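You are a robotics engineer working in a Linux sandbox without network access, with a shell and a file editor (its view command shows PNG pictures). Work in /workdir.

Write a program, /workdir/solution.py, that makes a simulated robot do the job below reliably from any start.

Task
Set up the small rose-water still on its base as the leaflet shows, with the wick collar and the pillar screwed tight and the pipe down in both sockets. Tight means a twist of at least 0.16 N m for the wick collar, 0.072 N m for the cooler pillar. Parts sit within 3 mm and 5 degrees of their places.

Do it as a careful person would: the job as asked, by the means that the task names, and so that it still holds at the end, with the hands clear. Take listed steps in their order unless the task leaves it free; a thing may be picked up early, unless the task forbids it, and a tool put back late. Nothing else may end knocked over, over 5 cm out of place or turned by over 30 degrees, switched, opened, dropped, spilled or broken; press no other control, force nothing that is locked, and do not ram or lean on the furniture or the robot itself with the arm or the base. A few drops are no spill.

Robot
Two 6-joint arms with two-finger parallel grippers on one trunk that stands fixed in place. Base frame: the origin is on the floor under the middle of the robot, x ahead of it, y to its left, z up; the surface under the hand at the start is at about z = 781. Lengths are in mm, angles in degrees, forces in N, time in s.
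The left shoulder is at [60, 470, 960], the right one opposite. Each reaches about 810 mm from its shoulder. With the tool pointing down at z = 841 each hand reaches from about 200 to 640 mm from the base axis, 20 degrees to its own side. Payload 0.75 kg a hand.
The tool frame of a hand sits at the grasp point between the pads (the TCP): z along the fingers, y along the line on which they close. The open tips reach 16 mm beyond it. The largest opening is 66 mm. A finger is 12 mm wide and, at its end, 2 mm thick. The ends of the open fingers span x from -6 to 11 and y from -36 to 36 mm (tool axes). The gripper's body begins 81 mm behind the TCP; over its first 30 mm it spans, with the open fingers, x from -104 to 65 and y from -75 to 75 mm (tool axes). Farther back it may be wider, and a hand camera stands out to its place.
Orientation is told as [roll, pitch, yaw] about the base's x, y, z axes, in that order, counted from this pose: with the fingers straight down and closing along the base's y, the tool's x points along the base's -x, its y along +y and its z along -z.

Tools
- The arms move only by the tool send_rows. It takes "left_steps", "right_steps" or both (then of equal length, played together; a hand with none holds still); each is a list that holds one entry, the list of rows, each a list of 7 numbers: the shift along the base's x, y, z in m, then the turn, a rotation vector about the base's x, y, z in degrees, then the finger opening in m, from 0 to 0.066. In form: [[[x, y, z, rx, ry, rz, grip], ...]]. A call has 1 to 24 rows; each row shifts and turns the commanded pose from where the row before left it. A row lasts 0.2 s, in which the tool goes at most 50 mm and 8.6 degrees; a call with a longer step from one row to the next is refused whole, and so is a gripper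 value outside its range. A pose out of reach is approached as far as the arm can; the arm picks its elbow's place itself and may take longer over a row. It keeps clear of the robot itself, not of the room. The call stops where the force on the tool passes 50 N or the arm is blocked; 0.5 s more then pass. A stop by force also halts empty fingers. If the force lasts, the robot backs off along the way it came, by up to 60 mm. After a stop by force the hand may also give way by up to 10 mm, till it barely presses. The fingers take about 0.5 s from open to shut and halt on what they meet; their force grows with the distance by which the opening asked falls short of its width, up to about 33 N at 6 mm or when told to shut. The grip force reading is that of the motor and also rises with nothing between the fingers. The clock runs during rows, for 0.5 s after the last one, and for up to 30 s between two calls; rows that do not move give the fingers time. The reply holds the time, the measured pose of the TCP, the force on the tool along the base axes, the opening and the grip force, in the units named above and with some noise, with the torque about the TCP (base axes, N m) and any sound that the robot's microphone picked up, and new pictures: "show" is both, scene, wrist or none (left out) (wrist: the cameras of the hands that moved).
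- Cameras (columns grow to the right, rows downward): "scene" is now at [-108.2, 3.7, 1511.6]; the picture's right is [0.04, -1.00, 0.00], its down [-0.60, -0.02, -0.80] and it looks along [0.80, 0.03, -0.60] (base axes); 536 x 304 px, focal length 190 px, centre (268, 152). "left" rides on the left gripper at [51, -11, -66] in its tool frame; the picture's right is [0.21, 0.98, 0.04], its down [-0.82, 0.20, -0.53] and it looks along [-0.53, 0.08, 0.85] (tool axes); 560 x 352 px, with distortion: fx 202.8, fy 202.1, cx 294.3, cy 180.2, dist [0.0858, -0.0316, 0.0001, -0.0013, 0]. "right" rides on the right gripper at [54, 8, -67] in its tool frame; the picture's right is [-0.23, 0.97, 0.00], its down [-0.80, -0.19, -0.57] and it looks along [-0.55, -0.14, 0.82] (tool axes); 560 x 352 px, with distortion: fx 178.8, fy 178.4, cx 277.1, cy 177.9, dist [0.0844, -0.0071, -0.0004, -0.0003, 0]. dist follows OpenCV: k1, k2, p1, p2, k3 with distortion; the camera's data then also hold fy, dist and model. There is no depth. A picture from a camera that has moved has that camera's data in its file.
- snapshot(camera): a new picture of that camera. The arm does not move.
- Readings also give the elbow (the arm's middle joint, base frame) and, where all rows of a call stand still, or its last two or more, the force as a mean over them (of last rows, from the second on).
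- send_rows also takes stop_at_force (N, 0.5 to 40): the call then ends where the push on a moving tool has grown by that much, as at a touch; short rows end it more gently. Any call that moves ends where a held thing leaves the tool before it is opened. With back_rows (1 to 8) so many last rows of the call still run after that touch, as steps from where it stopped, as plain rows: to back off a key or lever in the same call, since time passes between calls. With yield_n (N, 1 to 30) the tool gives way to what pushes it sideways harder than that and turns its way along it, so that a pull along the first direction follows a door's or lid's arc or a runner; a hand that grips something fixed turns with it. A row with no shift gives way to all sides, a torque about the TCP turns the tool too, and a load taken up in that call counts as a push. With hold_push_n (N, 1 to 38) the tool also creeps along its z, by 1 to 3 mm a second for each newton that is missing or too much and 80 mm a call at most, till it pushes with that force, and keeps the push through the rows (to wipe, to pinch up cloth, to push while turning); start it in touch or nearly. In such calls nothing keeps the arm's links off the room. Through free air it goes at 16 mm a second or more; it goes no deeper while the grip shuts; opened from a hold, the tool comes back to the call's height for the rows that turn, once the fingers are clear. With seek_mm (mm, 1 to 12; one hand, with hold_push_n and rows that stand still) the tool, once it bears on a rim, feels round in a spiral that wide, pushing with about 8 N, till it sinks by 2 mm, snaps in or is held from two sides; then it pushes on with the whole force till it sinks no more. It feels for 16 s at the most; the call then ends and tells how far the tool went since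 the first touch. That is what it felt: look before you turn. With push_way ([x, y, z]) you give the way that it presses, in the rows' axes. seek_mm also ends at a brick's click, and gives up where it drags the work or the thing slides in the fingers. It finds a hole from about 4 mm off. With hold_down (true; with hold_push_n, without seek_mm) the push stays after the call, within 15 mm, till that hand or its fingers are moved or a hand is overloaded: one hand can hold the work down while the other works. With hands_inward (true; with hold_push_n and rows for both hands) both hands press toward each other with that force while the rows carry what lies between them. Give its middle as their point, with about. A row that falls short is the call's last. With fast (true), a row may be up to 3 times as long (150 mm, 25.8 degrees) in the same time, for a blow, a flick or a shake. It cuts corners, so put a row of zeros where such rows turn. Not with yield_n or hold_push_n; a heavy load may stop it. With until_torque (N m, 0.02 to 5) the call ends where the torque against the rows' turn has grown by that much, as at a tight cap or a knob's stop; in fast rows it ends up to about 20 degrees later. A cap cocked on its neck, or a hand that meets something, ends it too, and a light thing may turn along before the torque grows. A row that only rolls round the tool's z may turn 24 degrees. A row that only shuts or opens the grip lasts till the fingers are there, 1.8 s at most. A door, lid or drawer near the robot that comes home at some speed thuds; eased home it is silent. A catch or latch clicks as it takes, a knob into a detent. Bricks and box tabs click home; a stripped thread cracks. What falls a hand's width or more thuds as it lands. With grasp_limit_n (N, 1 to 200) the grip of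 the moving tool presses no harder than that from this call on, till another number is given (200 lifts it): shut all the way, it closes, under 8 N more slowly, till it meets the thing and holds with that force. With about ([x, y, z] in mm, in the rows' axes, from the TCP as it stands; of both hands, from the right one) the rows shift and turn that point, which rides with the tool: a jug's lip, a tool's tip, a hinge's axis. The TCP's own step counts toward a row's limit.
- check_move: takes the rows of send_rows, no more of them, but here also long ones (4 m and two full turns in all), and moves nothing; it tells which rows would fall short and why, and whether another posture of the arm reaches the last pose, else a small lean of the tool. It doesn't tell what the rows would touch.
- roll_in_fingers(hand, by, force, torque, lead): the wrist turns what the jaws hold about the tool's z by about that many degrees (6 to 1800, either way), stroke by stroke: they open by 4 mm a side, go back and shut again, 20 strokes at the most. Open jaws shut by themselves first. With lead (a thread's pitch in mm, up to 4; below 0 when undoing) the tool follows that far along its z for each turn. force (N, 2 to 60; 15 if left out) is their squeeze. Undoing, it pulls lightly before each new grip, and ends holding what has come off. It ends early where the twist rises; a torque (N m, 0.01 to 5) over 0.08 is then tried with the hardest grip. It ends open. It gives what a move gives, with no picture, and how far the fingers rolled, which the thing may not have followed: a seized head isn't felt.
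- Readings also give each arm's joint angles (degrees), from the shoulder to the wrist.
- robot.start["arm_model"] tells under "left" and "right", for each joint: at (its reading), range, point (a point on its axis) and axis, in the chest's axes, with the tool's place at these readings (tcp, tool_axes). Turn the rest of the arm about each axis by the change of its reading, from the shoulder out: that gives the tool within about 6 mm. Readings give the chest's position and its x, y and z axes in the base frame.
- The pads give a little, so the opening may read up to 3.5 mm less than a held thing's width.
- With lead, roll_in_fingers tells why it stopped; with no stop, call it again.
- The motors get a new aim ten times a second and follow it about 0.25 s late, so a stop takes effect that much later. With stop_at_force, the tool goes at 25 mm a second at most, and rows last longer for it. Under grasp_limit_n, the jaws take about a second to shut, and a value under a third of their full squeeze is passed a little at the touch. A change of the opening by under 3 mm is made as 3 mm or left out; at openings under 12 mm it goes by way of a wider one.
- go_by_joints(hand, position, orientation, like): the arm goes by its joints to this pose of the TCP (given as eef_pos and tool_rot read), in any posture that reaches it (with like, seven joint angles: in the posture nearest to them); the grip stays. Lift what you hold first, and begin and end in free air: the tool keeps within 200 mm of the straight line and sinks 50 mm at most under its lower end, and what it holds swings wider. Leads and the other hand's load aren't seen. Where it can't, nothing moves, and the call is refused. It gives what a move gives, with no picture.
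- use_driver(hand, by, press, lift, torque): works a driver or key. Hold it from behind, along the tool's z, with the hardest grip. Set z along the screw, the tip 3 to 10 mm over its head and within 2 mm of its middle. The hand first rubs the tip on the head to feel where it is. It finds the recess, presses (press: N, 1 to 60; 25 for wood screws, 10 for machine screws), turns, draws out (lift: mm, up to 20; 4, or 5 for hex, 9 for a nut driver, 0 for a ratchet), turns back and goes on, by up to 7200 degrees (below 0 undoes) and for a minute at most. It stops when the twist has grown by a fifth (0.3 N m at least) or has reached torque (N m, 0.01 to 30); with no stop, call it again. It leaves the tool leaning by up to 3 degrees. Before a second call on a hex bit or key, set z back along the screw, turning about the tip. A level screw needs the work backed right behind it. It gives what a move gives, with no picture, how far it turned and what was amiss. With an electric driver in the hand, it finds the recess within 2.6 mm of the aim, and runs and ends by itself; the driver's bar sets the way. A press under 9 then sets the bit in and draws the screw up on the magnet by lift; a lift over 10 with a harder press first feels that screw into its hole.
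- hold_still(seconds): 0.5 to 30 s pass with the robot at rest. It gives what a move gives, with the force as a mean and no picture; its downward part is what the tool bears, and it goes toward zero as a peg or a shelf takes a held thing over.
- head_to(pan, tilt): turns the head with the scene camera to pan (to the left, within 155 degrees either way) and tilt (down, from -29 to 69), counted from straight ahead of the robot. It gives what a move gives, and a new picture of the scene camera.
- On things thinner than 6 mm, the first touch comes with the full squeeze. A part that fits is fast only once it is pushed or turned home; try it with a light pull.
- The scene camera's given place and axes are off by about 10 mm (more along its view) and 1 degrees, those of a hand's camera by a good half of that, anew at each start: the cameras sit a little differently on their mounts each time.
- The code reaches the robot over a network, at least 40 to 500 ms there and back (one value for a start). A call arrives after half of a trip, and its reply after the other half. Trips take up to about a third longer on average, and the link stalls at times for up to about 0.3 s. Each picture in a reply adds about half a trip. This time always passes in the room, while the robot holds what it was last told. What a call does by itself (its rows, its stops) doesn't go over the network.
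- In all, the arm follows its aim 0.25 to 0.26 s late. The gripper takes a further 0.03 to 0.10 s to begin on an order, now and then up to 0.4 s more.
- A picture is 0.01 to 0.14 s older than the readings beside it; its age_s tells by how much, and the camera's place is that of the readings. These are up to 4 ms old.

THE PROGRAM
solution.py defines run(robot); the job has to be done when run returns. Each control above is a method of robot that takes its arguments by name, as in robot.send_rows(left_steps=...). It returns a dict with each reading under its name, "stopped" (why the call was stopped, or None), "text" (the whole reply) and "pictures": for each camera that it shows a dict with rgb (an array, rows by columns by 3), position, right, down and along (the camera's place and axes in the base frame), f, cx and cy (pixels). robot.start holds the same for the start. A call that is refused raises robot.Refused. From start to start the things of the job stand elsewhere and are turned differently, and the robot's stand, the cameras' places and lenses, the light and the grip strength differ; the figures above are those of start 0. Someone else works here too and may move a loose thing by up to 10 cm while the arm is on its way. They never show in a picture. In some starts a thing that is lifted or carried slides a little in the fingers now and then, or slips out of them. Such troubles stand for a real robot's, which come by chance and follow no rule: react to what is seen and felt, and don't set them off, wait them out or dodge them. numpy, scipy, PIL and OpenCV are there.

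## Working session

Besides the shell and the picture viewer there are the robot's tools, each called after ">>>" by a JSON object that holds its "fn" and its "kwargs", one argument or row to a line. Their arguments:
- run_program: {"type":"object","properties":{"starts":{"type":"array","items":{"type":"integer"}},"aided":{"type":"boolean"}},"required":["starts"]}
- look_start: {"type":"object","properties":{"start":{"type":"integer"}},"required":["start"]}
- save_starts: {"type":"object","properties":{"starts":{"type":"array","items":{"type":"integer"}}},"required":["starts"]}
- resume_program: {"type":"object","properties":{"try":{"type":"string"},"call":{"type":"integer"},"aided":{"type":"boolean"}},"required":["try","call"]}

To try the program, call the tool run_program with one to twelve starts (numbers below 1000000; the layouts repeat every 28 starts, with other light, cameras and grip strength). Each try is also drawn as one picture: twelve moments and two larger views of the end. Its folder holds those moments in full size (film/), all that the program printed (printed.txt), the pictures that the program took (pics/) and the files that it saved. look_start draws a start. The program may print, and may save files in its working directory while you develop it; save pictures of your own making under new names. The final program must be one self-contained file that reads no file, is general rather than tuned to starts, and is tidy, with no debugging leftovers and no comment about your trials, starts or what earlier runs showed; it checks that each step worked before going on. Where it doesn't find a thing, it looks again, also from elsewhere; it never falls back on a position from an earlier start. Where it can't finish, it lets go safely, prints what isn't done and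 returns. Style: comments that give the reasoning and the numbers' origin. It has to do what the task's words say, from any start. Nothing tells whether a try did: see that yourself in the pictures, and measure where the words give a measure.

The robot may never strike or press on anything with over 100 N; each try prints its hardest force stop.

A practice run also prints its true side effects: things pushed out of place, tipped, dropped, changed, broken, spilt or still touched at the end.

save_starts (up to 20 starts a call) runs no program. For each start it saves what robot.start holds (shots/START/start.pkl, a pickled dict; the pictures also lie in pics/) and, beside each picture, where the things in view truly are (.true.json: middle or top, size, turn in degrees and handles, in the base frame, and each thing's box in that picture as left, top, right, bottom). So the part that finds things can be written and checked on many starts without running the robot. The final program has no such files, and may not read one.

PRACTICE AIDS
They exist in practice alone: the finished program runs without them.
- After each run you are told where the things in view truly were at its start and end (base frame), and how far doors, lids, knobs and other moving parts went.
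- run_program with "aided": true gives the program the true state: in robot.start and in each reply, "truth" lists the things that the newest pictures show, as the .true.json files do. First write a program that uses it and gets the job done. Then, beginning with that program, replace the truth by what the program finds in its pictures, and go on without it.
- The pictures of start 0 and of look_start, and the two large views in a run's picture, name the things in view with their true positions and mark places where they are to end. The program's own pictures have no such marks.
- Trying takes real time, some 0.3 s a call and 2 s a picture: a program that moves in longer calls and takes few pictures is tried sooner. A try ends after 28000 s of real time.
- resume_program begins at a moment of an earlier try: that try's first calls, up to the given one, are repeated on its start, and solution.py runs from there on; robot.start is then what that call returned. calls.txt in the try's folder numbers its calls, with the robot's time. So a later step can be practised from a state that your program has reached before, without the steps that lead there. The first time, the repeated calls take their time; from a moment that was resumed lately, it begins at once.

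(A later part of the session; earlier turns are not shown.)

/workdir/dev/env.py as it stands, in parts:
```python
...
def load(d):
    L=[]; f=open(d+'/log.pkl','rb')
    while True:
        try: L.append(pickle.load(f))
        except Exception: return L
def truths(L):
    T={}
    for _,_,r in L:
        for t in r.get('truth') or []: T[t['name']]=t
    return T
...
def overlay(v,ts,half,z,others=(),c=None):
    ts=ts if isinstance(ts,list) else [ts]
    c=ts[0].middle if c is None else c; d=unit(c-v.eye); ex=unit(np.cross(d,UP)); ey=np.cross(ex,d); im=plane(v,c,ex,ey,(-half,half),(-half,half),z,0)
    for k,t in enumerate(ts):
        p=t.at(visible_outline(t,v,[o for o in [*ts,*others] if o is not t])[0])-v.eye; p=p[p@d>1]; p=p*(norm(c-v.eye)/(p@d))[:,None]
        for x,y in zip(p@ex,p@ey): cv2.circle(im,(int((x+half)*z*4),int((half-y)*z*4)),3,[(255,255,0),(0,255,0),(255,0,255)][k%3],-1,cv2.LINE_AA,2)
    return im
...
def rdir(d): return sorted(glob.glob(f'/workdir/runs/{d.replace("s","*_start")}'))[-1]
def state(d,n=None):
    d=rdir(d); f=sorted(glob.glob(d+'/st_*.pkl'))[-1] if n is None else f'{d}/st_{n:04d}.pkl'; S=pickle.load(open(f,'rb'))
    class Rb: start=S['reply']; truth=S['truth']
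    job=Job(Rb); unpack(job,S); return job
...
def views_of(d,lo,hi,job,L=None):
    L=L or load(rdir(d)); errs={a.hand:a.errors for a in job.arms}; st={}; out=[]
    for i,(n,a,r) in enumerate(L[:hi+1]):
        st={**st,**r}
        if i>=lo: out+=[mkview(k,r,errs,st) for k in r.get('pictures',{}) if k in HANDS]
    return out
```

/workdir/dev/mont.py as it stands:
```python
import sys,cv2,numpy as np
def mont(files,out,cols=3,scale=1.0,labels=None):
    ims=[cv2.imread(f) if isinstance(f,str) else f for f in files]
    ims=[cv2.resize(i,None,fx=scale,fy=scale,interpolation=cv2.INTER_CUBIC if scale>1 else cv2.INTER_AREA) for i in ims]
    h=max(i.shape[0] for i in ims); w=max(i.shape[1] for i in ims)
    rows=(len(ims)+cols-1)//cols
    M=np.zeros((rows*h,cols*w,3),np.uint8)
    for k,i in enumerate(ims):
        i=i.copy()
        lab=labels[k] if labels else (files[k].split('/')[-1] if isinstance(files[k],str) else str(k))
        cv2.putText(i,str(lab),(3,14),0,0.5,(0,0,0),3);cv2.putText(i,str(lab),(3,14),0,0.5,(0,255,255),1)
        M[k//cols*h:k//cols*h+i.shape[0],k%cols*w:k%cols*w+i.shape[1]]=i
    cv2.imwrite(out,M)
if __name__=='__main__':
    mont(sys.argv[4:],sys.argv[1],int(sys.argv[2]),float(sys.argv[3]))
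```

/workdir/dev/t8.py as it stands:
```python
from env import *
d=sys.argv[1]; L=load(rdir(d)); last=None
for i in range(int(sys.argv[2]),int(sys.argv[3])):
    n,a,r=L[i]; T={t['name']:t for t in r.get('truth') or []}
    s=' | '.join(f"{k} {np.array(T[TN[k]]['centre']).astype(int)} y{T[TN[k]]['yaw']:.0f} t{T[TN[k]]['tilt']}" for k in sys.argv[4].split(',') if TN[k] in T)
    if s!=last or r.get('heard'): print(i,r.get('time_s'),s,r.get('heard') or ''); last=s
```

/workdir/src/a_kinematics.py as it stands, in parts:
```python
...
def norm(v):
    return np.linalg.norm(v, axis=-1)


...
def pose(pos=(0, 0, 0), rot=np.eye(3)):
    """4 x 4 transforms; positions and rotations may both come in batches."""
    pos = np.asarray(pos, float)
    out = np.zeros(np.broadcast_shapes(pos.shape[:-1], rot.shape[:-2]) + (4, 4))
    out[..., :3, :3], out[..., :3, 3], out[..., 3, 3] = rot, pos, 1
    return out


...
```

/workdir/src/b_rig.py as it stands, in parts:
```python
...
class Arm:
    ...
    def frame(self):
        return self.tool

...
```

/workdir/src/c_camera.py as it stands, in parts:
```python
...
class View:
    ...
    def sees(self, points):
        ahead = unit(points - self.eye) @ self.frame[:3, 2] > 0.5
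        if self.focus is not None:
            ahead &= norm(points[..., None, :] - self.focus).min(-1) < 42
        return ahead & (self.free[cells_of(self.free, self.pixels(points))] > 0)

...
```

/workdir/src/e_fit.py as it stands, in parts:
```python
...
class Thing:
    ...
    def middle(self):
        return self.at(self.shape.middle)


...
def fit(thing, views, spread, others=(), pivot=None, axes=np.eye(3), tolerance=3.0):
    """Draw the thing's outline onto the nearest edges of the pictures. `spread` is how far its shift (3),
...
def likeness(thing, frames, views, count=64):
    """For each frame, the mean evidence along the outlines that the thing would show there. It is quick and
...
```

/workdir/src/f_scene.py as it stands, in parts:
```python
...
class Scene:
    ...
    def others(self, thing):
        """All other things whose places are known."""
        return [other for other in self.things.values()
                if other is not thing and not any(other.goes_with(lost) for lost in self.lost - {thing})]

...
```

```bash
cd /workdir; cat src/f_scene.py
```

```text
# ======================================================================================
# Finding the things on the table
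# ======================================================================================

class Seat:
    """Where a part belongs in the frame of the part that bears it, how far it goes down into or over that,
    and which of its own points lead the way. A screwed part goes the last `thread` mm by turning."""

    def __init__(self, parent, place, depth, tips=((0, 0, 0),), thread=0.0, pitch=0.0, torque=0.0):
        self.parent, self.place, self.depth, self.tips = parent, np.array(place, float), depth, np.array(tips, float)
        self.lead, self.thread, self.pitch, self.torque = self.tips.mean(0), thread, pitch, torque


SEATS = {       # in the leaflet's order
    "burner": Seat("base", (*BURNER_WELL, 13), 8.7),
    "collar": Seat("burner", (0, 0, 26.3), 8.7, thread=6.7, pitch=2.0, torque=0.16),
    "ring": Seat("base", (*BURNER_WELL, 20.6), 8.2),
    "pot": Seat("ring", (0, 0, 60.3), 7.6),
    "basket": Seat("pot", (0, 0, 38.5), 46.1),
    "head": Seat("pot", (0, 0, 75), 9.6),
    "pillar": Seat("base", (*STUD, 20.3), 12.6, thread=4.1, pitch=1.0, torque=0.072),
    "bottle": Seat("base", (*BOTTLE_WELL, 13), 8.7),
    "funnel": Seat("bottle", (0, 0, 58.9), 15.6),
    "drum": Seat("pillar", (0, -EYE[1], 102.5), 31.9, [EYE]),
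    "pipe": Seat("base", (9.5, 0, 194.5), 17, [(-PIPE_HALF_SPAN, 0, PIPE_STEP), (PIPE_HALF_SPAN, 0, 0)]),
}
SNUG = ("pillar", "drum", "pipe")       # these have about a millimetre of play
COVERS = {"burner": "ring", "collar": "ring", "ring": "pot", "basket": "pot", "pillar": "drum"}
HOLE_DEPTHS = {"drum": 12.0, "pillar": 18.0, "pipe": 18.0, "funnel": 16.0}    # these stand in holes of their board
GRID_STEP = 6.0       # the edge evidence forgives about 3 mm at the distance of the survey pictures
TABLE_GRID = np.mgrid[230:830:GRID_STEP, -780:780:GRID_STEP].reshape(2, -1).T     # all that the hands can reach
SURE = 0.33           # share of the outline: true fits have 0.4 to 0.9, false ones seldom over 0.25
# Over an empty seat a false fit may reach 0.35, and most parts that are there show 0.55 or more. Three are fainter.
PRESENT = {**dict.fromkeys(SEATS, 0.42), "base": SURE, "burner": SURE, "collar": SURE, "basket": 0.27}


def merit(share, length):
    """How strongly a fit speaks for its frame, or against it. What is out of sight says nothing."""
    return length * (share - SURE)


def spots_near(centre, reach, height):
    return np.insert(TABLE_GRID[norm(TABLE_GRID - centre[:2]) < reach], 2, height, axis=1)


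def lying_turns(shape):
    """The turns in which a shape can lie: those in which its centre of mass is lower than in the turns nearby."""
    tilt, roll = np.meshgrid(np.arange(0, 181, 3), [0] if shape.round else np.arange(0, 360, 10))
    rots = about(1, tilt.ravel()) @ about(2, roll.ravel())
    ups = rots[:, 2]
    areas = norm(np.cross(*np.swapaxes(np.diff(shape.triangles, axis=1), 0, 1)))
    corners = np.unique(shape.triangles.reshape(-1, 3), axis=0) - areas @ shape.triangles.mean(1) / areas.sum()
    heights = -(ups @ corners.T).min(1).round(3)
    nearby = cKDTree(ups).query_ball_point(ups, 0.12 if shape.round else 0.3, return_sorted=True)
    return [rots[k] for k, near in enumerate(nearby) if near[heights[near].argmin()] == k and ups[k, 2] < 0.99]


class Slab:
    """A board, or the plate of the base: the frame in the middle of its top, and half its length and width."""

    def __init__(self, frame, half):
        self.frame, self.half = frame, half

    def beyond(self, points):
        local = (points - self.frame[:3, 3]) @ self.frame[:3, :3]
        return np.concatenate([np.abs(local[..., :2]) - self.half, local[..., 2:]], -1)

    def distance(self, points):
        beyond = self.beyond(points)
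        return norm(np.maximum(beyond, 0)) + np.minimum(beyond.max(-1), 0)


def find_board(views, spots, top):
    """The rectangle round these spots, at this height, whose sides show best."""
    yaws, margins = np.arange(0, 360, 1.5), np.arange(12, 130, 2)
    outward, along = np.moveaxis(about(2, yaws)[..., :2], -1, 0)
    offsets = (outward @ spots.T).max(1)[:, None] + margins
    stretch = np.linspace((along @ spots.T).min(1), (along @ spots.T).max(1), 10).T
    points = offsets[..., None, None] * outward[:, None, None] + (stretch[..., None] * along[:, None])[:, None]
    pairs = np.stack([points, points + along[:, None, None]], -2) + top * UP
    shows = sum(edge_support(view, transform(inverse(view.frame), pairs).astype(np.float32))[0].sum(-1)
                for view in views)
    sides = shows.max(1).reshape(4, -1).sum(0).argmax() + len(yaws) // 4 * np.arange(4)
    # Of several clear edges the nearest is the board's own.
    clear = np.minimum(shows[sides], 0.6 * shows[sides].max(1, keepdims=True))
    high, low = offsets[sides, clear.argmax(1)].reshape(2, 2) + 2
    return Slab(pose(rot=about(2, yaws[sides[0]])) @ pose([*(high - low) / 2, top]), (high + low) / 2)


class Scene:
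    def __init__(self):
        self.things, self.lost, self.boards, self.clutter = {}, set(), [], np.zeros((0, 3))
        self.table, self.front, self.scale = None, None, 1.0

    def others(self, thing):
        """All other things whose places are known."""
        return [other for other in self.things.values()
                if other is not thing and not any(other.goes_with(lost) for lost in self.lost - {thing})]

    def slabs(self):
        base = self.things["base"]
        return self.boards + [Slab(moved(base.frame, self.scale * BASE_TOP * UP), self.scale * BASE_HALF)]

    def ground(self, spots, margin=0.0):
        """The points of the table or the slabs at these spots, with the slabs made larger by a margin."""
        points = np.c_[spots, np.full(len(spots), self.table)]
        for slab in self.slabs():
            points[slab.beyond(points)[:, :2].max(1) < margin, 2] = slab.frame[2, 3]
        return points

    def seat(self, name):
        """The frame that a part is to have. Round parts on the base take their bearing from it."""
        seat, base = SEATS[name], self.things["base"]
        parent = self.things[seat.parent]
        place, rot = parent.frame[:3, 3], (base if parent.goes_with(base) else parent).frame[:3, :3]
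        if name == "pipe" and self.seated("drum"):
            first, second = self.things["head"].at(72 * UP), self.things["drum"].at(78 * UP)      # in the sockets
            return pose([*(first + second)[:2] / 2, base.at(seat.place)[2]], about(2, heading(second - first)))
        return pose(place, rot) @ pose(self.scale * seat.place)

    def bearers(self, thing):
        return [self.things[name] for name in (("head", "drum") if thing.name == "pipe" else (SEATS[thing.name].parent,))]

    def seated(self, name):
        return self.things[name].carrier is self.things[SEATS[name].parent]

    def misfit(self, name):
        """How far a part is beside its seat, above it, and turned from it."""
        thing, lead = self.things[name], self.scale * SEATS[name].lead
        frame = pose(-lead) @ inverse(self.seat(name)) @ thing.frame @ pose(lead)
        angle = angle_between(frame[:3, 2], UP) if thing.shape.round else norm(turn_vector(frame[:3, :3]))
        return norm(frame[:2, 3]), frame[2, 3], angle

    def covered(self, thing):
        """A part inside or under others shows too little to be judged, and it cannot have left."""
        return thing.name in COVERS and self.seated(thing.name) and self.seated(COVERS[thing.name])

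    def gone(self, thing, views):
        """Whether these pictures show the thing's place well, and nothing like it there."""
        before = thing.local
        share, length = fit(thing, views, [1.5, 1.5, 1.5, 0, 0, 0, 0], self.others(thing))
        thing.local = before
        if length > 150 and share < 0.35: dbg("   gone?", thing.name, round(share, 2), round(length))  # dbg
        return length > 150 and share < 0.55 * SURE

    def overlaps(self, thing):
        """Whether the thing shares its room with another part, as it does when taken for one that looks alike."""
        skins = [other.at(other.shape.skin) for other in self.others(thing)
                 if other.name != "base" and not other.goes_with(thing) and norm(other.middle - thing.middle) < 150]
        return bool(skins) and np.mean(cKDTree(np.vstack(skins)).query(thing.at(thing.shape.skin[::7]))[0] < 4) > 0.12

    def search(self, thing, views, spots, turns=(np.eye(3),)):
        """Put a thing where it matches best, resting on one of these spots in one of these turns with any yaw.
        Tells whether that match is a sure one."""
        middle, frames = thing.scale * thing.shape.middle, []
        for rot in turns:
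            edge = (thing.scale * thing.shape.edge - middle) @ rot.T
            places = spots - edge[:, 2].min() * UP
            any_yaw = thing.shape.round and abs(rot[2, 2]) > 0.99
            for yaw in [0] if any_yaw else np.arange(0, 360, np.degrees(1.5 * GRID_STEP / norm(edge[:, :2]).max())):
                frames.append(likeliest(thing, pose(places, about(2, yaw) @ rot) @ pose(-middle), views,
                                        3 + 40 // len(views), len(spots) // (15 if any_yaw else 100)))
        return self.settle(thing, views, np.vstack(frames))

    def settle(self, thing, views, frames):
        """Refine the likeliest of these frames, and leave the thing in the first one that proves a sure match."""
        middle = thing.scale * thing.shape.middle
        frames = likeliest(thing, likeliest(thing, frames, views, 20, 600), views, 64, 600)
        found = []
        while len(frames) and len(found) < 6:
            thing.frame = frames[0]
            lean = 0 if thing.frame[2, 2] > 0.99 else 8
            if lean:       # it may be propped on an edge
                shake(thing, views, [8, 8, 6, 25, 25, 25], tries=900)
            shake(thing, views, [4, 4, 3, lean, lean, 300 / thing.shape.radius], tries=200)
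            if not thing.shape.round:
                thing.frame = likeliest(thing, thing.frame @ pose(rot=about(2, np.arange(0, 360, 3))), views, 64, 1)[0]
            shake(thing, views, [2, 2, 2, lean, lean, 150 / thing.shape.radius], tries=200)
            found.append(thing.frame)
            frames = frames[(norm((frames - frames[0])[:, :3] @ [*middle, 1]) > 20)
                            | (angle_between(frames[:, :3, 2], frames[0, :3, 2]) > 35)]
        for frame in likeliest(thing, np.array(found), views, 64, 6):
            thing.frame, lean = frame, 0 if frame[2, 2] > 0.99 else 4
            share = fit(thing, views, [2, 2, 2, lean, lean, 3, 0], self.others(thing))[0]
            dbg("   found?", thing.name, thing.middle.round(), angle_between(thing.frame[:3, 2], UP).round(), likeness(thing, thing.frame[None], views).round(2), round(share, 2), self.overlaps(thing))
            if share > SURE and share * likeness(thing, thing.frame[None], views) > 0.08 and not self.overlaps(thing):
                return True
        return False

    def find(self, thing, views, rivals=()):
        """Look all over the table for a thing, however it may stand or lie, and else for where it is caught on its seat.
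        `rivals` are frames in which it already matches fairly."""
        self.lost.add(thing)
        trials = [(spots_near(thing.middle, 260, self.table), [np.eye(3)])]
        if thing.name != "base":
            spots = np.unique(np.vstack([self.ground(TABLE_GRID, margin) for margin in (-15, 15)]), axis=0)
            trials = [(spots, [np.eye(3), *lying_turns(thing.shape)])]
            if thing.name in HOLE_DEPTHS:
                trials.append((spots[spots[:, 2] > self.table] - HOLE_DEPTHS[thing.name] * UP, [np.eye(3)]))
        found = [*rivals, *(thing.frame for spots, turns in trials if self.search(thing, views, spots, turns))]
        if not found and thing.name in SEATS:
            steps = RANDOM.uniform([-15, -15, -3, -30, -30, -30], [15, 15, SEATS[thing.name].depth + 5, 30, 30, 30], (15000, 6))
            middle = pose(thing.scale * thing.shape.middle)
            frames = self.seat(thing.name) @ middle @ pose(steps[:, :3], turn(steps[:, 3:])) @ inverse(middle)
            found = [thing.frame] if self.settle(thing, views, likeliest(thing, frames, views, 6, 2000)) else []
        if found:
            thing.frame = likeliest(thing, np.array(found), views, 64, 1)[0]
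            self.lost.remove(thing)

    def turn_pipe(self, clue, views):
        """Take the pipe to be the other way round if this detail of it then shows clearly better."""
        pipe = self.things["pipe"]
        frames = pipe.frame @ pose(rot=about(2, [0, 180]))
        kept, turned = (merit(*fit(Thing(clue, frame, self.scale), views, [1, 1, 0.5, 0, 0, 0, 0], self.others(pipe)))
                        for frame in frames)
        dbg("   ends", round(kept), round(turned))
        pipe.frame = frames[int(turned > kept + 10)]

    def explore(self, views, landmarks):
        """Find the table's height, the size of the kit, the boards and the parts on them."""
        self.things = {name: Thing(name, np.eye(4)) for name in ("base", *SEATS)}
        self.lost, self.boards = set(self.things.values()), []
        # Most landmarks lie on the table or on the boards. The table is near 781, give or take 1 cm for the
        # robot's stand and as much for the calibration.
        levels = np.arange(758.0, 805)
        heights = landmarks[norm(landmarks[:, :2] - [450, 0]) < 550, 2] - levels[:, None]
        self.table = levels[sum(np.exp(-((heights - top) / 3) ** 2) for top in (0, BASE_TOP, BOARD_TOP)).sum(1).argmax()]
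        base = self.things["base"]
        for base.scale in (1.0, 0.97, 1.03):
            if self.search(base, views, spots_near([530, 0], 260, self.table)):
                break
        else:
            raise Failure("the base is nowhere to be seen")
        for _ in range(2):
            fit(base, views, [2, 2, 3, 0, 0, 2, 3])
        self.table, self.scale = base.frame[2, 3], base.scale
        self.lost.remove(base)
        for thing in self.lost:
            thing.scale = self.scale
        for group in (("pot", "ring", "head", "burner", "basket"), ("pillar", "bottle", "drum", "pipe", "collar")):
            places = []
            for thing in map(self.things.get, group):
                height = self.table + BOARD_TOP - HOLE_DEPTHS.get(thing.name, 0)
                area = (np.mean(places, 0), 260) if places else (base.middle, 700)
                if self.search(thing, views, spots_near(*area, height)):
                    self.lost.remove(thing)
                    places.append(thing.frame[:3, 3])
            if len(places) < 3:
                raise Failure(f"the board of the {group[0]} is nowhere to be seen")
            self.boards.append(find_board(views, np.array(places), self.table + self.scale * BOARD_TOP))
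        self.turn_pipe("pipe ends", views)
        for thing in [thing for thing in self.things.values() if thing in self.lost]:
            self.find(thing, views)
        self.front = min(thing.middle[0] for thing in self.others(None))
        skins = cKDTree(np.vstack([thing.at(thing.shape.skin) for thing in self.others(None)]))
        landmarks = landmarks[(landmarks[:, 2] > self.table + 35) & (skins.query(landmarks)[0] > 30)]
        # A lone landmark in the air is a false match.
        self.clutter = landmarks[(norm(landmarks - landmarks[:, None]) < 45).sum(1) >= 3]

    def review(self, views, arms):
        """Check all things that no hand has against new pictures, and search for those that are gone."""
        things, faint = [thing for thing in self.things.values() if thing.carrier not in arms], {}
        for thing in (thing for thing in things if thing.root not in self.lost):
            before, lean, yaw = thing.frame, 0 if thing.name == "base" else 2, 0 if thing.shape.round else 3
            spread = np.array([2, 2, 2, lean, lean, yaw])
            share, length = match(thing, views, spread, 5 * spread, self.others(thing), axes=before[:3, :3])
            dbg("   review", thing.name, round(share, 2), round(length), difference(thing.frame, before).round(1))
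            judged = length > 150 and not self.covered(thing)
            if judged and share < max(PRESENT[thing.name], SURE):
                self.lost.add(thing)
                faint[thing] = [thing.frame] * bool(share > SURE)
            # The close look at a part in its seat counts for more than these far ones, unless it has clearly moved.
            if judged and share > SURE and (not thing.carrier or norm(difference(thing.frame, before)) > 8):
                thing.ride_on(None)
            else:
                thing.frame = before
        for thing in (thing for thing in things if thing in self.lost):
            thing.ride_on(None)
            self.find(thing, views, faint.get(thing, ()))
        if self.things["base"] in self.lost:
            raise Failure("the base is nowhere to be seen")
```

```bash
cd /workdir; cat src/d_shapes.py src/e_fit.py; cat dev/env.py
```

```text
# ======================================================================================
# The shapes of the parts
# ======================================================================================

def lathe(profile, frame=np.eye(4), sides=32):
    """Rings of points round the z axis of a frame. The profile lists (radius, height) from the foot up the
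    outside and down the inside; a name in it gives the material from the point before it on."""
    rings, materials, material = [], [], None
    for entry in profile:
        if isinstance(entry, str):
            material = entry
        else:
            rings.append(about(2, (np.arange(sides) + 0.5) * 360 / sides) @ [entry[0], 0, entry[1]])
            materials.append(material)
    return transform(frame, np.array(rings)), materials[1:]


def block(material, low, high):
    size = np.subtract(high, low)
    frame = pose(np.add(low, high) / 2, np.diag(size * [0.5 ** 0.5, 0.5 ** 0.5, 0.5]))
    return lathe([material, (0, -1), (1, -1), (1, 1), (0, 1)], frame, 4)


def bent_tube(material, radius, half_span, height, bend, ends):
    """An arch in the x-z plane, with its two legs ending at these heights."""
    frames = [pose([side * (half_span - bend), 0, height - bend], about(1, angle + 45 * side + 45)) @ pose([-bend, 0, 0])
              for side in (-1, 1) for angle in range(0, 91, 18)]
    frames = [pose([-half_span, 0, ends[0]])] + frames + [pose([half_span, 0, ends[1]], about(1, 180))]
    return np.vstack([lathe([(radius, 0)], frame, 16)[0] for frame in frames]), [material] * (len(frames) - 1)


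def hidden(eye, points, triangles):
    """Which points lie behind any of these triangles."""
    a, b, c = (triangles - eye).transpose(1, 0, 2)
    planes = np.stack([np.cross(b, c), np.cross(c, a), np.cross(a, b)])
    volume = (a * planes[0]).sum(1)
    planes = (planes[:, volume < -1e-3] / volume[volume < -1e-3, None]).astype(np.float32)
    # A point is drawn a little toward the eye, so that its own faces do not hide it.
    shares = planes @ (points - eye - 2.5 * unit(points - eye)).T.astype(np.float32)
    return ((shares.min(0) >= 0) & (shares.sum(0) > 1)).any(0)


class Shape:
    """Triangles, points on the faces, and points on the edges between faces, with the normals on both sides."""

    def __init__(self, *pieces):
        triangles, edges, skin = [], [], []
        for rings, materials in pieces:
            paint = 1 + np.unique(materials, return_inverse=True)[1][:, None, None]
            ahead = np.roll(rings, -1, 1)
            corners = rings[:-1], ahead[:-1], ahead[1:], rings[1:]
            normal = unit(np.cross(corners[2] - corners[0], corners[3] - corners[1]))
            face = np.concatenate([normal, np.broadcast_to(paint, normal[..., :1].shape)], -1)
            padded = np.concatenate([face[:1] * [1, 1, 1, -1], face, face[-1:] * [1, 1, 1, -1]])
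            edges += [np.concatenate([rings, ahead, padded[:-1], padded[1:]], -1).reshape(-1, 14),
                      np.concatenate([rings[:-1], rings[1:], np.roll(face, 1, 1), face], -1).reshape(-1, 14)]
            triangles += [np.stack([corners[0], corners[k], corners[k + 1]], -2).reshape(-1, 3, 3) for k in (1, 2)]
            for a, b, c, d in zip(*(corner.reshape(-1, 3) for corner in corners)):
                grid = np.meshgrid(spaced(norm(b + c - a - d) / 2, 3), spaced(norm(d - a), 3))
                u, v = (share.reshape(-1, 1) for share in grid)
                skin.append((a + u * (b - a)) * (1 - v) + (d + u * (c - d)) * v)
        self.triangles, self.skin, edges = np.vstack(triangles), np.vstack(skin), np.vstack(edges)
        edges = edges[norm(edges[:, 3:6] - edges[:, :3]) > 0.05]
        shares = [spaced(length, 2.5) for length in norm(edges[:, 3:6] - edges[:, :3])]
        counts = np.array([len(share) for share in shares])
        edges = np.repeat(edges, counts, 0)
        self.edge = edges[:, :3] + np.concatenate(shares)[:, None] * (edges[:, 3:6] - edges[:, :3])
        self.edge_step = (edges[:, 3:6] - edges[:, :3]) / np.repeat(counts, counts)[:, None]
        self.sides = edges[:, 6:9], edges[:, 10:13]
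        # A crease or a change of material shows from any side; a gentle bend only where it is the skyline.
        self.sharp = (angle_between(*self.sides) > 38) | (edges[:, 9] != edges[:, 13])
        self.middle = (self.edge.min(0) + self.edge.max(0)) / 2
        self.radius = norm(self.edge - self.middle).max()
        self.round = len(pieces) == 1

    def outline(self, eye):
        """The edge points that show from an eye, unless something hides them, and the step from each to the next."""
        first, second = (((eye - self.edge) * normal).sum(1) > 0 for normal in self.sides)
        shows = (first != second) | (first & self.sharp)
        return self.edge[shows], self.edge_step[shows]

    @lru_cache(maxsize=None)
    def sketch(self, x, y, z, octave):
        """64 points spread evenly over the outline as seen from this direction and 2 ** octave mm away, each
        followed by its neighbour along the edge. Every leading part of them is spread evenly too."""
        way = unit(np.array([x, y, z], float))
        eye = self.middle + 2.0 ** octave * way
        points, steps = self.outline(eye)
        length = np.cumsum(norm(np.cross(steps, way)))
        golden = (np.arange(200) * 0.618034 + way.sum()) % 1
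        some = np.searchsorted(length, golden * length[-1])
        some = some[np.argsort(hidden(eye, points[some], self.triangles), kind="stable")[:64]]
        return np.stack([points[some], points[some] + unit(steps[some])], 1).astype(np.float32)


def spaced(length, step):
    count = int(length / step) + 1
    return (np.arange(count) + 0.5) / count


# Sizes are measured from close pictures of the kit. A kit as a whole may be some percent larger or smaller.
BOARD_TOP, BASE_TOP, BASE_HALF = 22.0, 20.0, np.array([159, 81.5])
BURNER_WELL, BOTTLE_WELL, STUD = (-72.3, 0.0), (91.3, 0.0), (91.3, 56.2)
EYE = np.array([0.0, 56.2, 27.3])      # the lower mouth of the drum's eye
PIPE_HALF_SPAN, PIPE_HEIGHT, PIPE_STEP = 81.8, 74.0, 26.0
SHAPES = {
    "base": Shape(
        block("walnut", (*-BASE_HALF, 4), (*BASE_HALF, BASE_TOP)),
        block("label", (-2, -70, BASE_TOP), (80, -52.4, BASE_TOP + 0.4)),
        lathe(["brass", (54.1, 0), (54.1, 8.2), (52, 8.2), (50.1, 5), (50.1, 0)], pose([*BURNER_WELL, BASE_TOP])),
        lathe(["white", (29.1, 0.7), (26.3, 0.7)], pose([*BURNER_WELL, BASE_TOP])),
        lathe(["white", (24.3, 0.7), (21.3, 0.7)], pose([*BOTTLE_WELL, BASE_TOP])),
        lathe(["brass", (2.7, 0), (2.7, 12.6), (0, 12.6)], pose([*STUD, BASE_TOP]), 12)),
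    "burner": Shape(lathe(["brass", (0, 0), (25, 0), (25, 22.2), (22.8, 24.8), (9.9, 25.7), (9.9, 35), (7.5, 35),
                           (7.5, 27), (0, 27)])),
    "collar": Shape(lathe(["steel", (0, 11), (10, 11), (10, 0), (14.3, 0), (14.3, 13), (3.9, 15.2), (3.9, 20.7),
                           (2.8, 20.7), "white", (2.8, 25.5), (0, 25.5)])),
    "ring": Shape(lathe(["iron", (45, 0), (48.7, 0), (48.7, 68.3), (45, 68.3), (45, 0)])),
    "pot": Shape(lathe(["copper", (0, 0), (42.6, 0), (42.6, 7.6), (49.9, 7.6), (53.7, 21.7), (55.5, 33.2), "brass",
                        (55.5, 34.6), "copper", (50, 47), (43.5, 57), (31, 64.6), (28.2, 67.2), (28.2, 84.6),
                        (25.4, 84.6), "steel", (24.6, 67), "dark", (21.2, 67), (0, 20)])),
    "basket": Shape(lathe(["steel", (0, 0), (18.1, 0), (20.7, 3.4), (20.7, 29), (23.7, 29), (23.7, 31.9), (20.2, 31.9),
                           "petal", (19, 28.5), (2.3, 26.4), "steel", (2.3, 46), (5.6, 46), (5.6, 58.8), (0, 58.8)])),
    "head": Shape(lathe(["copper", (0, 0), (22.7, 0), (22.7, 9.6), (29.8, 9.6), (29.8, 11.6), (25, 11.6), (34.3, 23.1),
                         (37.6, 31), (37.5, 35), (35, 40), (22.7, 52.3), (10.7, 63.6), "brass", (10.7, 80.8),
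                         (7.7, 80.8), (5.5, 77.4), "dark", (5.5, 62), (0, 62)])),
    "pillar": Shape(lathe(["brass", (0, 0), (8.3, 0), (8.3, 8.1), "walnut", (8.3, 123.5), "brass", (8.3, 131),
                           "walnut", (4.6, 131), (4.6, 158.5), (2.7, 161.7), (0, 161.7)], sides=20)),
    "bottle": Shape(lathe(["glass", (0, 0), (20, 0), (20, 16.8), "white", (20, 36.7), "glass", (20, 44.7), (16.2, 52.6),
                           (9.8, 59.5), (9.8, 66), (11.2, 74.5), (7.8, 74.5), (7.8, 59.5)])),
    "funnel": Shape(lathe(["brass", (3.4, 0), (4.2, 0), (5.9, 5.9), (5.9, 15.6), (9.7, 15.6), (20.7, 30.4), (20.7, 39.7),
                           (20.2, 39.7), (20.2, 30.6), (5.3, 17), "dark", (3.4, 0)])),
    "drum": Shape(
        lathe(["brass", (0, 0), (3.5, 0), (3.5, 13.3), "copper", (28, 13.3), (28, 18.3), "brass", (28, 20.1), "copper",
               (28, 61.7), "brass", (28, 63.5), "copper", (28, 69), (10.7, 71.5), "brass", (10.7, 86.8), (7.6, 86.8),
               (5.5, 83.7), "dark", (5.5, 68), (0, 68)]),
        lathe(["brass", (4.9, 0), (9.4, 0), (9.4, 27), (4.9, 27), "dark", (4.9, 0)], pose(EYE), 20),
        block("brass", (-2, 28, 32), (2, 47, 50))),
    "pipe": Shape(
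        bent_tube("copper", 4.7, PIPE_HALF_SPAN, PIPE_HEIGHT, 22, (PIPE_STEP, 0)),
        lathe(["leather", (4.7, -24.3), (8.7, -24.3), (8.7, 24.3), (4.7, 24.3)], pose([0, 0, PIPE_HEIGHT], about(1, 90)), 20)),
    # On the board the pipe's ends differ only in this: the short leg stands in a post, the long one is bare.
    "pipe ends": Shape(lathe(["pine", (9.3, 17.5), (9.3, 44), (5.5, 44)], pose([-PIPE_HALF_SPAN, 0, 0])),
                       lathe(["copper", (4.7, 17.5), (4.7, 44)], pose([PIPE_HALF_SPAN, 0, 0]))),
    # In the air they differ by this stretch of the long leg.
    "pipe tip": Shape(lathe(["copper", (0, 0), (4.7, 0), (4.7, PIPE_STEP - 3)], pose([PIPE_HALF_SPAN, 0, 0]))),
    # Only its knob tells a basket in the pot from the rings of an empty neck.
    "basket knob": Shape(lathe(["steel", (2.3, 34), (2.3, 46), (5.6, 46), (5.6, 58.8), (0, 58.8)])),
}
# ======================================================================================
# Fitting shapes to the edges in pictures
# ======================================================================================

class Thing:
    def __init__(self, name, frame, scale=1.0):
        self.name, self.shape, self.scale = name, SHAPES[name], scale
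        self.carrier, self.local = None, frame

    @property
    def frame(self):
        return self.carrier.frame @ self.local if self.carrier else self.local

    @frame.setter
    def frame(self, frame):
        self.local = inverse(self.carrier.frame) @ frame if self.carrier else frame

    def ride_on(self, carrier):
        """From now on this thing goes where the carrier goes."""
        frame, self.carrier = self.frame, carrier
        self.frame = frame

    def goes_with(self, other):
        return self is other or bool(self.carrier and self.carrier.goes_with(other))

    @property
    def root(self):
        """The lowest thing of the stack that this one is part of."""
        return self.carrier.root if isinstance(self.carrier, Thing) else self

    def at(self, points):
        frame = self.frame
        return (self.scale * np.asarray(points, float)) @ frame[:3, :3].T + frame[:3, 3]

    @property
    def middle(self):
        return self.at(self.shape.middle)


def edge_code(pixels, normals):
    """Place and direction of edge points in one vector; 15 degrees weigh as much as a pixel and a half."""
    return np.c_[pixels, 3 * (normals[:, 0] ** 2 - normals[:, 1] ** 2), 6 * normals[:, 0] * normals[:, 1]]


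def picture_edges(rgb):
    """Ridges of the colour gradient, to a fraction of a pixel: places, normals and strengths."""
    smooth = cv2.GaussianBlur(rgb.astype(np.float32), None, 0.6)
    gx, gy = (cv2.Scharr(smooth, -1, *order, scale=1 / 32) for order in ((1, 0), (0, 1)))
    xx, xy, yy = ((a * b).mean(2) for a, b in ((gx, gx), (gx, gy), (gy, gy)))
    strength = np.sqrt((xx + yy) / 2 + np.hypot((xx - yy) / 2, xy))
    rows, columns = np.nonzero(strength > 3)
    angle = np.arctan2(2 * xy, xx - yy)[rows, columns] / 2
    normals, pixels = np.c_[np.cos(angle), np.sin(angle)], np.c_[columns, rows]
    before, here, after = (ndimage.map_coordinates(strength.T, (pixels + k * normals).T, order=1) for k in (-1, 0, 1))
    ridge = (here > before) & (here >= after)
    offset = (after - before)[ridge] / (4 * here - 2 * before - 2 * after)[ridge]
    return pixels[ridge] + offset[:, None] * normals[ridge], normals[ridge], here[ridge]


DIRECTIONS = 12


def edge_evidence(rgb):
    """For each direction and pixel, how much nearer an edge of that direction is than chance has it there."""
    pixels, normals, strength = picture_edges(rgb)
    columns, rows = np.clip(np.rint(pixels), 0, np.array(rgb.shape[1::-1]) - 1).astype(int).T
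    evidence = np.zeros((DIRECTIONS,) + rgb.shape[:2], np.float32)
    for k, layer in enumerate(evidence):
        off = wrap(2 * (heading(normals) - k * 180 / DIRECTIONS)) / 2
        layer[rows, columns] = np.minimum(strength / 10, 1) * np.exp(-(off / 20) ** 4)
        layer[:] = cv2.GaussianBlur(cv2.dilate(layer, np.ones((3, 3))), None, 0.6)
        layer -= cv2.blur(layer, (21, 21))
    return (100 * evidence).astype(np.int8)


def visible_outline(thing, view, others=()):
    """The edge points in sight of a thing and of what rides on it (in its own frame), their normals in the
    picture, and their lengths in pixels."""
    ends = []
    for member in (member for member in (thing, *others) if member.goes_with(thing)):
        local, step = member.shape.outline(transform(inverse(member.frame), view.eye[None])[0] / member.scale)
        pairs = member.at(np.stack([local - step / 2, local + step / 2], 1))[view.sees(member.at(local))]
        for other in (thing, *others):
            ways = other.middle - view.eye, member.middle - view.eye
            if np.radians(angle_between(*ways)) < 1.3 * (other.shape.radius / norm(ways[0])
                                                         + member.shape.radius / norm(ways[1])):
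                pairs = pairs[~hidden(view.eye, pairs.mean(1), other.at(other.shape.triangles))]
        ends.append(pairs)
    ends = np.vstack(ends)
    along = view.pixels(ends[:, 1]) - view.pixels(ends[:, 0])
    return (transform(inverse(thing.frame), ends.mean(1)) / thing.scale, unit(along)[:, ::-1] * [1, -1],
            np.minimum(norm(along), 3))


def fit(thing, views, spread, others=(), pivot=None, axes=np.eye(3), tolerance=3.0):
    """Draw the thing's outline onto the nearest edges of the pictures. `spread` is how far its shift (3),
    its turn about the pivot (3) and its size (in percent) may be off. Returns the share of the outline that
    the pictures bear out, and the outline's length in pixels."""
    pivot = thing.shape.middle if pivot is None else pivot
    axes = block_diag(axes, axes, 1)
    stiffness = axes * np.maximum(spread, 1e-3) ** -2.0 @ axes.T
    total, matched, length = np.zeros(7), 0, 0
    for step in range(12):
        if step % 6 == 0:
            outlines = [(view, *visible_outline(thing, view, others)) for view in views]
        width = max(0.6, tolerance * 0.75 ** step)
        normal, pull, matched, length = stiffness, -stiffness @ total, 0, 0
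        for view, local, across, weight in outlines:
            points = thing.at(local)
            pixels = view.pixels(points)
            tree, strength = view.edges
            distance, index = tree.query(edge_code(pixels, across))
            slope = ((view.pixels(points + 0.1 * np.eye(3)[:, None]) - pixels) * across).sum(-1).T / 0.1
            lever = points - thing.at(pivot)
            slope = np.c_[slope, np.radians(np.cross(lever, slope)), (lever * slope).sum(1) / 100]
            trust = weight * np.minimum(strength[index] / 10, 1) / (1 + (distance / width / 1.5) ** 2) ** 2
            # Neighbouring pixels share their errors, so about ten count as one measurement.
            weighted = slope.T * trust / (10 * width ** 2)
            normal = normal + weighted @ slope
            pull = pull + weighted @ ((tree.data[index, :2] - pixels) * across).sum(1)
            matched += weight @ ((distance < 1.6) * np.minimum(strength[index] / 6, 1))
            length += weight.sum()
        change = np.linalg.solve(normal, pull)
        total += change
        place, rot = thing.at(pivot) + change[:3], turn(change[3:6]) @ thing.frame[:3, :3]
        thing.scale *= 1 + change[6] / 100
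        thing.frame = pose(place - rot @ pivot * thing.scale, rot)
    return matched / max(length, 1), length


def edge_support(view, pairs):
    """The evidence for short edges, given by their two ends in the camera's frame, and which of them are in sight."""
    pixels = view.lens(pairs)
    rows, columns = cells_of(view.free, pixels[..., 0, :])
    across = np.rint((heading(pixels[..., 1, :] - pixels[..., 0, :]) + 90) * DIRECTIONS / 180).astype(int)
    free = view.free[rows, columns]
    return view.evidence[across % DIRECTIONS, rows, columns] * free / np.float32(100), free


def likeness(thing, frames, views, count=64):
    """For each frame, the mean evidence along the outlines that the thing would show there. It is quick and
    coarse: 0.25 to 0.5 for the true frame, and mostly under 0.15 for a chance likeness."""
    total, seen = np.zeros(len(frames)), np.zeros(len(frames))
    rots = frames[:, :3, :3]
    middles = frames[:, :3, 3] + rots @ thing.shape.middle * thing.scale
    for view in views:
        some = np.nonzero(view.sees(middles) | (norm(middles - view.eye) < 150 + thing.shape.radius))[0]
        if not len(some):
            continue
        eye = np.einsum("nij,ni->nj", rots[some], view.eye - middles[some])
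        cells = np.rint(np.c_[5 * unit(eye), np.log2(np.clip(norm(eye), 100, 300))]).astype(int)
        _, first, kind = np.unique(cells @ 12 ** np.arange(4), return_index=True, return_inverse=True)
        local = np.array([thing.shape.sketch(*cell)[:count].reshape(-1, 3).T for cell in cells[first]])[kind]
        placed = (inverse(view.frame)[:3] @ frames[some]).astype(np.float32)
        points = placed[..., :3] * np.float32(thing.scale) @ local + placed[..., 3:]
        evidence, free = edge_support(view, np.swapaxes(points, 1, 2).reshape(-1, count, 2, 3))
        weight = 300 / np.maximum(norm(eye), 150)       # near views tell more
        total[some] += weight * evidence.mean(1)
        seen[some] += weight * free.mean(1)
    return total / (seen + 0.25 * len(views) ** 0.5)    # a glimpse does not count in full


def likeliest(thing, frames, views, count, keep):
    return frames[np.argsort(-likeness(thing, frames, views, count), kind="stable")[:max(keep, 1)]]


def shake(thing, views, reach, pivot=None, axes=np.eye(3), tries=400):
    """Put the thing at the likeliest of many random frames within a reach of shifts (3) and turns (3)."""
    pivot = thing.shape.middle if pivot is None else pivot
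    for share, count in ((1, tries), (0.3, 150)):
        steps = RANDOM.uniform(-share, share, (count, 6)) * reach * (np.arange(count) > 0)[:, None]
        place = thing.at(pivot)
        frames = pose(place + steps[:, :3] @ axes.T, turn(steps[:, 3:] @ axes.T)) @ pose(-place) @ thing.frame
        thing.frame = likeliest(thing, frames, views, 64, 1)[0]


def match(thing, views, spread, reach, others=(), pivot=None, axes=np.eye(3)):
    """As fit(), but if a frame farther off, within `reach`, fits clearly better, then that one is taken."""
    first = thing.frame
    near, near_frame = fit(thing, views, [*spread, 0], others, pivot, axes), thing.frame
    thing.frame = first
    shake(thing, views, reach, pivot, axes, 400 + 2400 // len(views))
    if norm(thing.at(thing.shape.edge) - transform(near_frame, thing.scale * thing.shape.edge)).max() > 1.5:
        far = fit(thing, views, [*spread, 0], others, pivot, axes)
        if far[0] > near[0] + 0.04 + 25 / max(far[1], 1):      # a short outline matches by chance more easily
            return far
    thing.frame = near_frame
    return near
import sys,glob,pickle,time,json,os
sys.path.insert(0,'/workdir/dev')
for _f in sorted(glob.glob('/workdir/src/*.py')): exec(compile(open(_f).read(),_f,'exec'))
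from mont import mont
np.set_printoptions(linewidth=200,suppress=True,precision=2)
def load(d):
    L=[]; f=open(d+'/log.pkl','rb')
    while True:
        try: L.append(pickle.load(f))
        except Exception: return L
def truths(L):
    T={}
    for _,_,r in L:
        for t in r.get('truth') or []: T[t['name']]=t
    return T
def dbg(*a): print(*a)
def mkview(n,r,errs,state=None):
    if state is not None: r=dict(state,pictures=r['pictures'])
    v=View(n,r)
    if n in HANDS: v.tool,v.frame=v.placed(errs[n])
    return v
def plane(v,o,ex,ey,xr,yr,z=4,grid=10):
    X,Y=np.meshgrid(np.arange(xr[0],xr[1],1/z),np.arange(yr[1],yr[0],-1/z))
    im=cv2.remap(v.rgb[...,::-1],v.pixels(o+X[...,None]*ex+Y[...,None]*ey).astype(np.float32),None,cv2.INTER_CUBIC)
    if grid:
        for x in range(int(np.ceil(xr[0]/grid))*grid,int(xr[1]),grid):
            for y in range(int(np.ceil(yr[0]/grid))*grid,int(yr[1]),grid):
                c=(int((x-xr[0])*z),int((yr[1]-y)*z)); cv2.drawMarker(im,c,(255,255,0) if x and y else (0,0,255),0,9 if x%50==0 and y%50==0 else 3)
    return im
exec(open('/workdir/dev/tr.py').read())
def overlay(v,ts,half,z,others=(),c=None):
    ts=ts if isinstance(ts,list) else [ts]
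    c=ts[0].middle if c is None else c; d=unit(c-v.eye); ex=unit(np.cross(d,UP)); ey=np.cross(ex,d); im=plane(v,c,ex,ey,(-half,half),(-half,half),z,0)
    for k,t in enumerate(ts):
        p=t.at(visible_outline(t,v,[o for o in [*ts,*others] if o is not t])[0])-v.eye; p=p[p@d>1]; p=p*(norm(c-v.eye)/(p@d))[:,None]
        for x,y in zip(p@ex,p@ey): cv2.circle(im,(int((x+half)*z*4),int((half-y)*z*4)),3,[(255,255,0),(0,255,0),(255,0,255)][k%3],-1,cv2.LINE_AA,2)
    return im
def survey_of(d):
    """calibrated survey views of a run (cached), with its truth"""
    d=sorted(glob.glob(f'/workdir/runs/{d.replace("s","*_start")}'))[-1]; L=load(d); T=truths(L[:13]); views=[]
    for name,a,r in L[1:13]: views+=[View(n,r) for n in r['pictures']]
    if not os.path.exists(d+'/cal2.pkl'):
        r=calibrate(views); pickle.dump((*r,[v.frame for v in views]),open(d+'/cal2.pkl','wb'))
    errs,marks,cnt,fr=pickle.load(open(d+'/cal2.pkl','rb'))
    for v,f in zip(views,fr):
        v.frame=f
        if v.name in HANDS: v.tool=v.placed(errs[v.name])[0]
    return [v for v in views if v.name in HANDS],errs,T,marks,cnt
def rdir(d): return sorted(glob.glob(f'/workdir/runs/{d.replace("s","*_start")}'))[-1]
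def state(d,n=None):
    d=rdir(d); f=sorted(glob.glob(d+'/st_*.pkl'))[-1] if n is None else f'{d}/st_{n:04d}.pkl'; S=pickle.load(open(f,'rb'))
    class Rb: start=S['reply']; truth=S['truth']
    job=Job(Rb); unpack(job,S); return job
def calls(d,lo,hi,text=False):
    L=load(rdir(d))
    for i in range(lo,hi+1):
        n,a,r=L[i]
        if n=='send_rows':
            for h in HANDS:
                if h+'_steps' in a:
                    s=np.array(a[h+'_steps'][0]); print(i,h[0],len(s),(s[:,:3].sum(0)*1000).round(),s[:,3:6].sum(0).round(),round(s[-1,6]*1e3),'gap',r[h+'_finger_gap'],r['time_s'],np.round(r[h+'_eef_pos']),np.delete(r[h+'_joint angles'],2).round(),'F',np.round(r[h+'_contact_force']),r['stopped'] or '')
        else: print(i,n,r.get('stopped') or '')
        if text: print('   ',[l for l in r['text'].split('\n') if not l.startswith(('left','right','time','chest','head'))])
    return L
def views_of(d,lo,hi,job,L=None):
    L=L or load(rdir(d)); errs={a.hand:a.errors for a in job.arms}; st={}; out=[]
    for i,(n,a,r) in enumerate(L[:hi+1]):
        st={**st,**r}
        if i>=lo: out+=[mkview(k,r,errs,st) for k in r.get('pictures',{}) if k in HANDS]
    return out
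```

```bash
cd /workdir/dev; python3 t8.py 042s26 70 130 burner; ls ../runs/042_start26/st_*; cat > /tmp/t1.py <<'E'
from env import *
job=state('042s26',77); sc=job.scene
V=views_of('042s26',78,124,job)
b=sc.things['burner']
L=load(rdir('042s26'))
T=truths(L[:124]); print(T['burner'] if 'burner' in T else [k for k in T])
job2=state('042s26',124); b2=job2.scene.things['burner']
print(b2.frame, b2.middle)
b.frame=b2.frame.copy()
print('as found',fit(b,V,[2,2,2,4,4,3,0],sc.others(b)), likeness(b,b.frame[None],V))
f1=b.frame.copy()
b.frame=pose([*b2.middle[:2],sc.table+22])
print('upright',fit(b,V,[2,2,2,0,0,3,0],sc.others(b)), likeness(b,b.frame[None],V), b.middle)
vs=sorted(V,key=lambda v:norm(v.eye-b.middle)+1000*(not v.sees(b.middle[None])[0]))[:4]
ims=[overlay(v,[],50,4,c=b.middle) for v in vs]+[overlay(v,b,50,4) for v in vs]
cv2.imwrite('m1.png',np.vstack([np.hstack(ims[:4]),np.hstack(ims[4:])]))
E
python3 /tmp/t1.py 2>&1 | tail -20 || true; cp /tmp/t1.py t1_.py; python3 t1_.py
```

```text
70 None burner [496 258 821] y-95 t0 
76 192.3 burner [540 295 821] y-95 t0 
../runs/042_start26/st_0014.pkl
../runs/042_start26/st_0075.pkl
../runs/042_start26/st_0077.pkl
../runs/042_start26/st_0124.pkl
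../runs/042_start26/st_0208.pkl
../runs/042_start26/st_0234.pkl
../runs/042_start26/st_0260.pkl
../runs/042_start26/st_0324.pkl
../runs/042_start26/st_0359.pkl
../runs/042_start26/st_0423.pkl
../runs/042_start26/st_0472.pkl
../runs/042_start26/st_0532.pkl
../runs/042_start26/st_0650.pkl
Traceback (most recent call last):
  File "/tmp/t1.py", line 1, in <module>
    from env import *
ModuleNotFoundError: No module named 'env'
['still base', 'spirit burner', 'stove ring', 'still pot', 'petal basket', 'onion head', 'receiver bottle', 'drip funnel', 'cooler drum', 'swan neck pipe', 'wick collar', 'cooler pillar', 'still cooler board', 'still pot board', 'leaflet', 'small green t-shirt', 'small wicker basket', 'kitchen scale tare button', 'saffron mortar']
[[ -0.9    0.43  -0.01 542.04]
 [  0.43   0.9   -0.01 296.73]
 [  0.    -0.01  -1.   827.51]
 [  0.     0.     0.     1.  ]] [541.96 296.56 810.38]
as found (np.float64(0.6902000483151742), np.float64(1452.6220445026017)) [0.39]
upright (np.float64(0.5663028555604671), np.float64(2650.4415339829757)) [0.33] [542.31 296.69 822.31]
```

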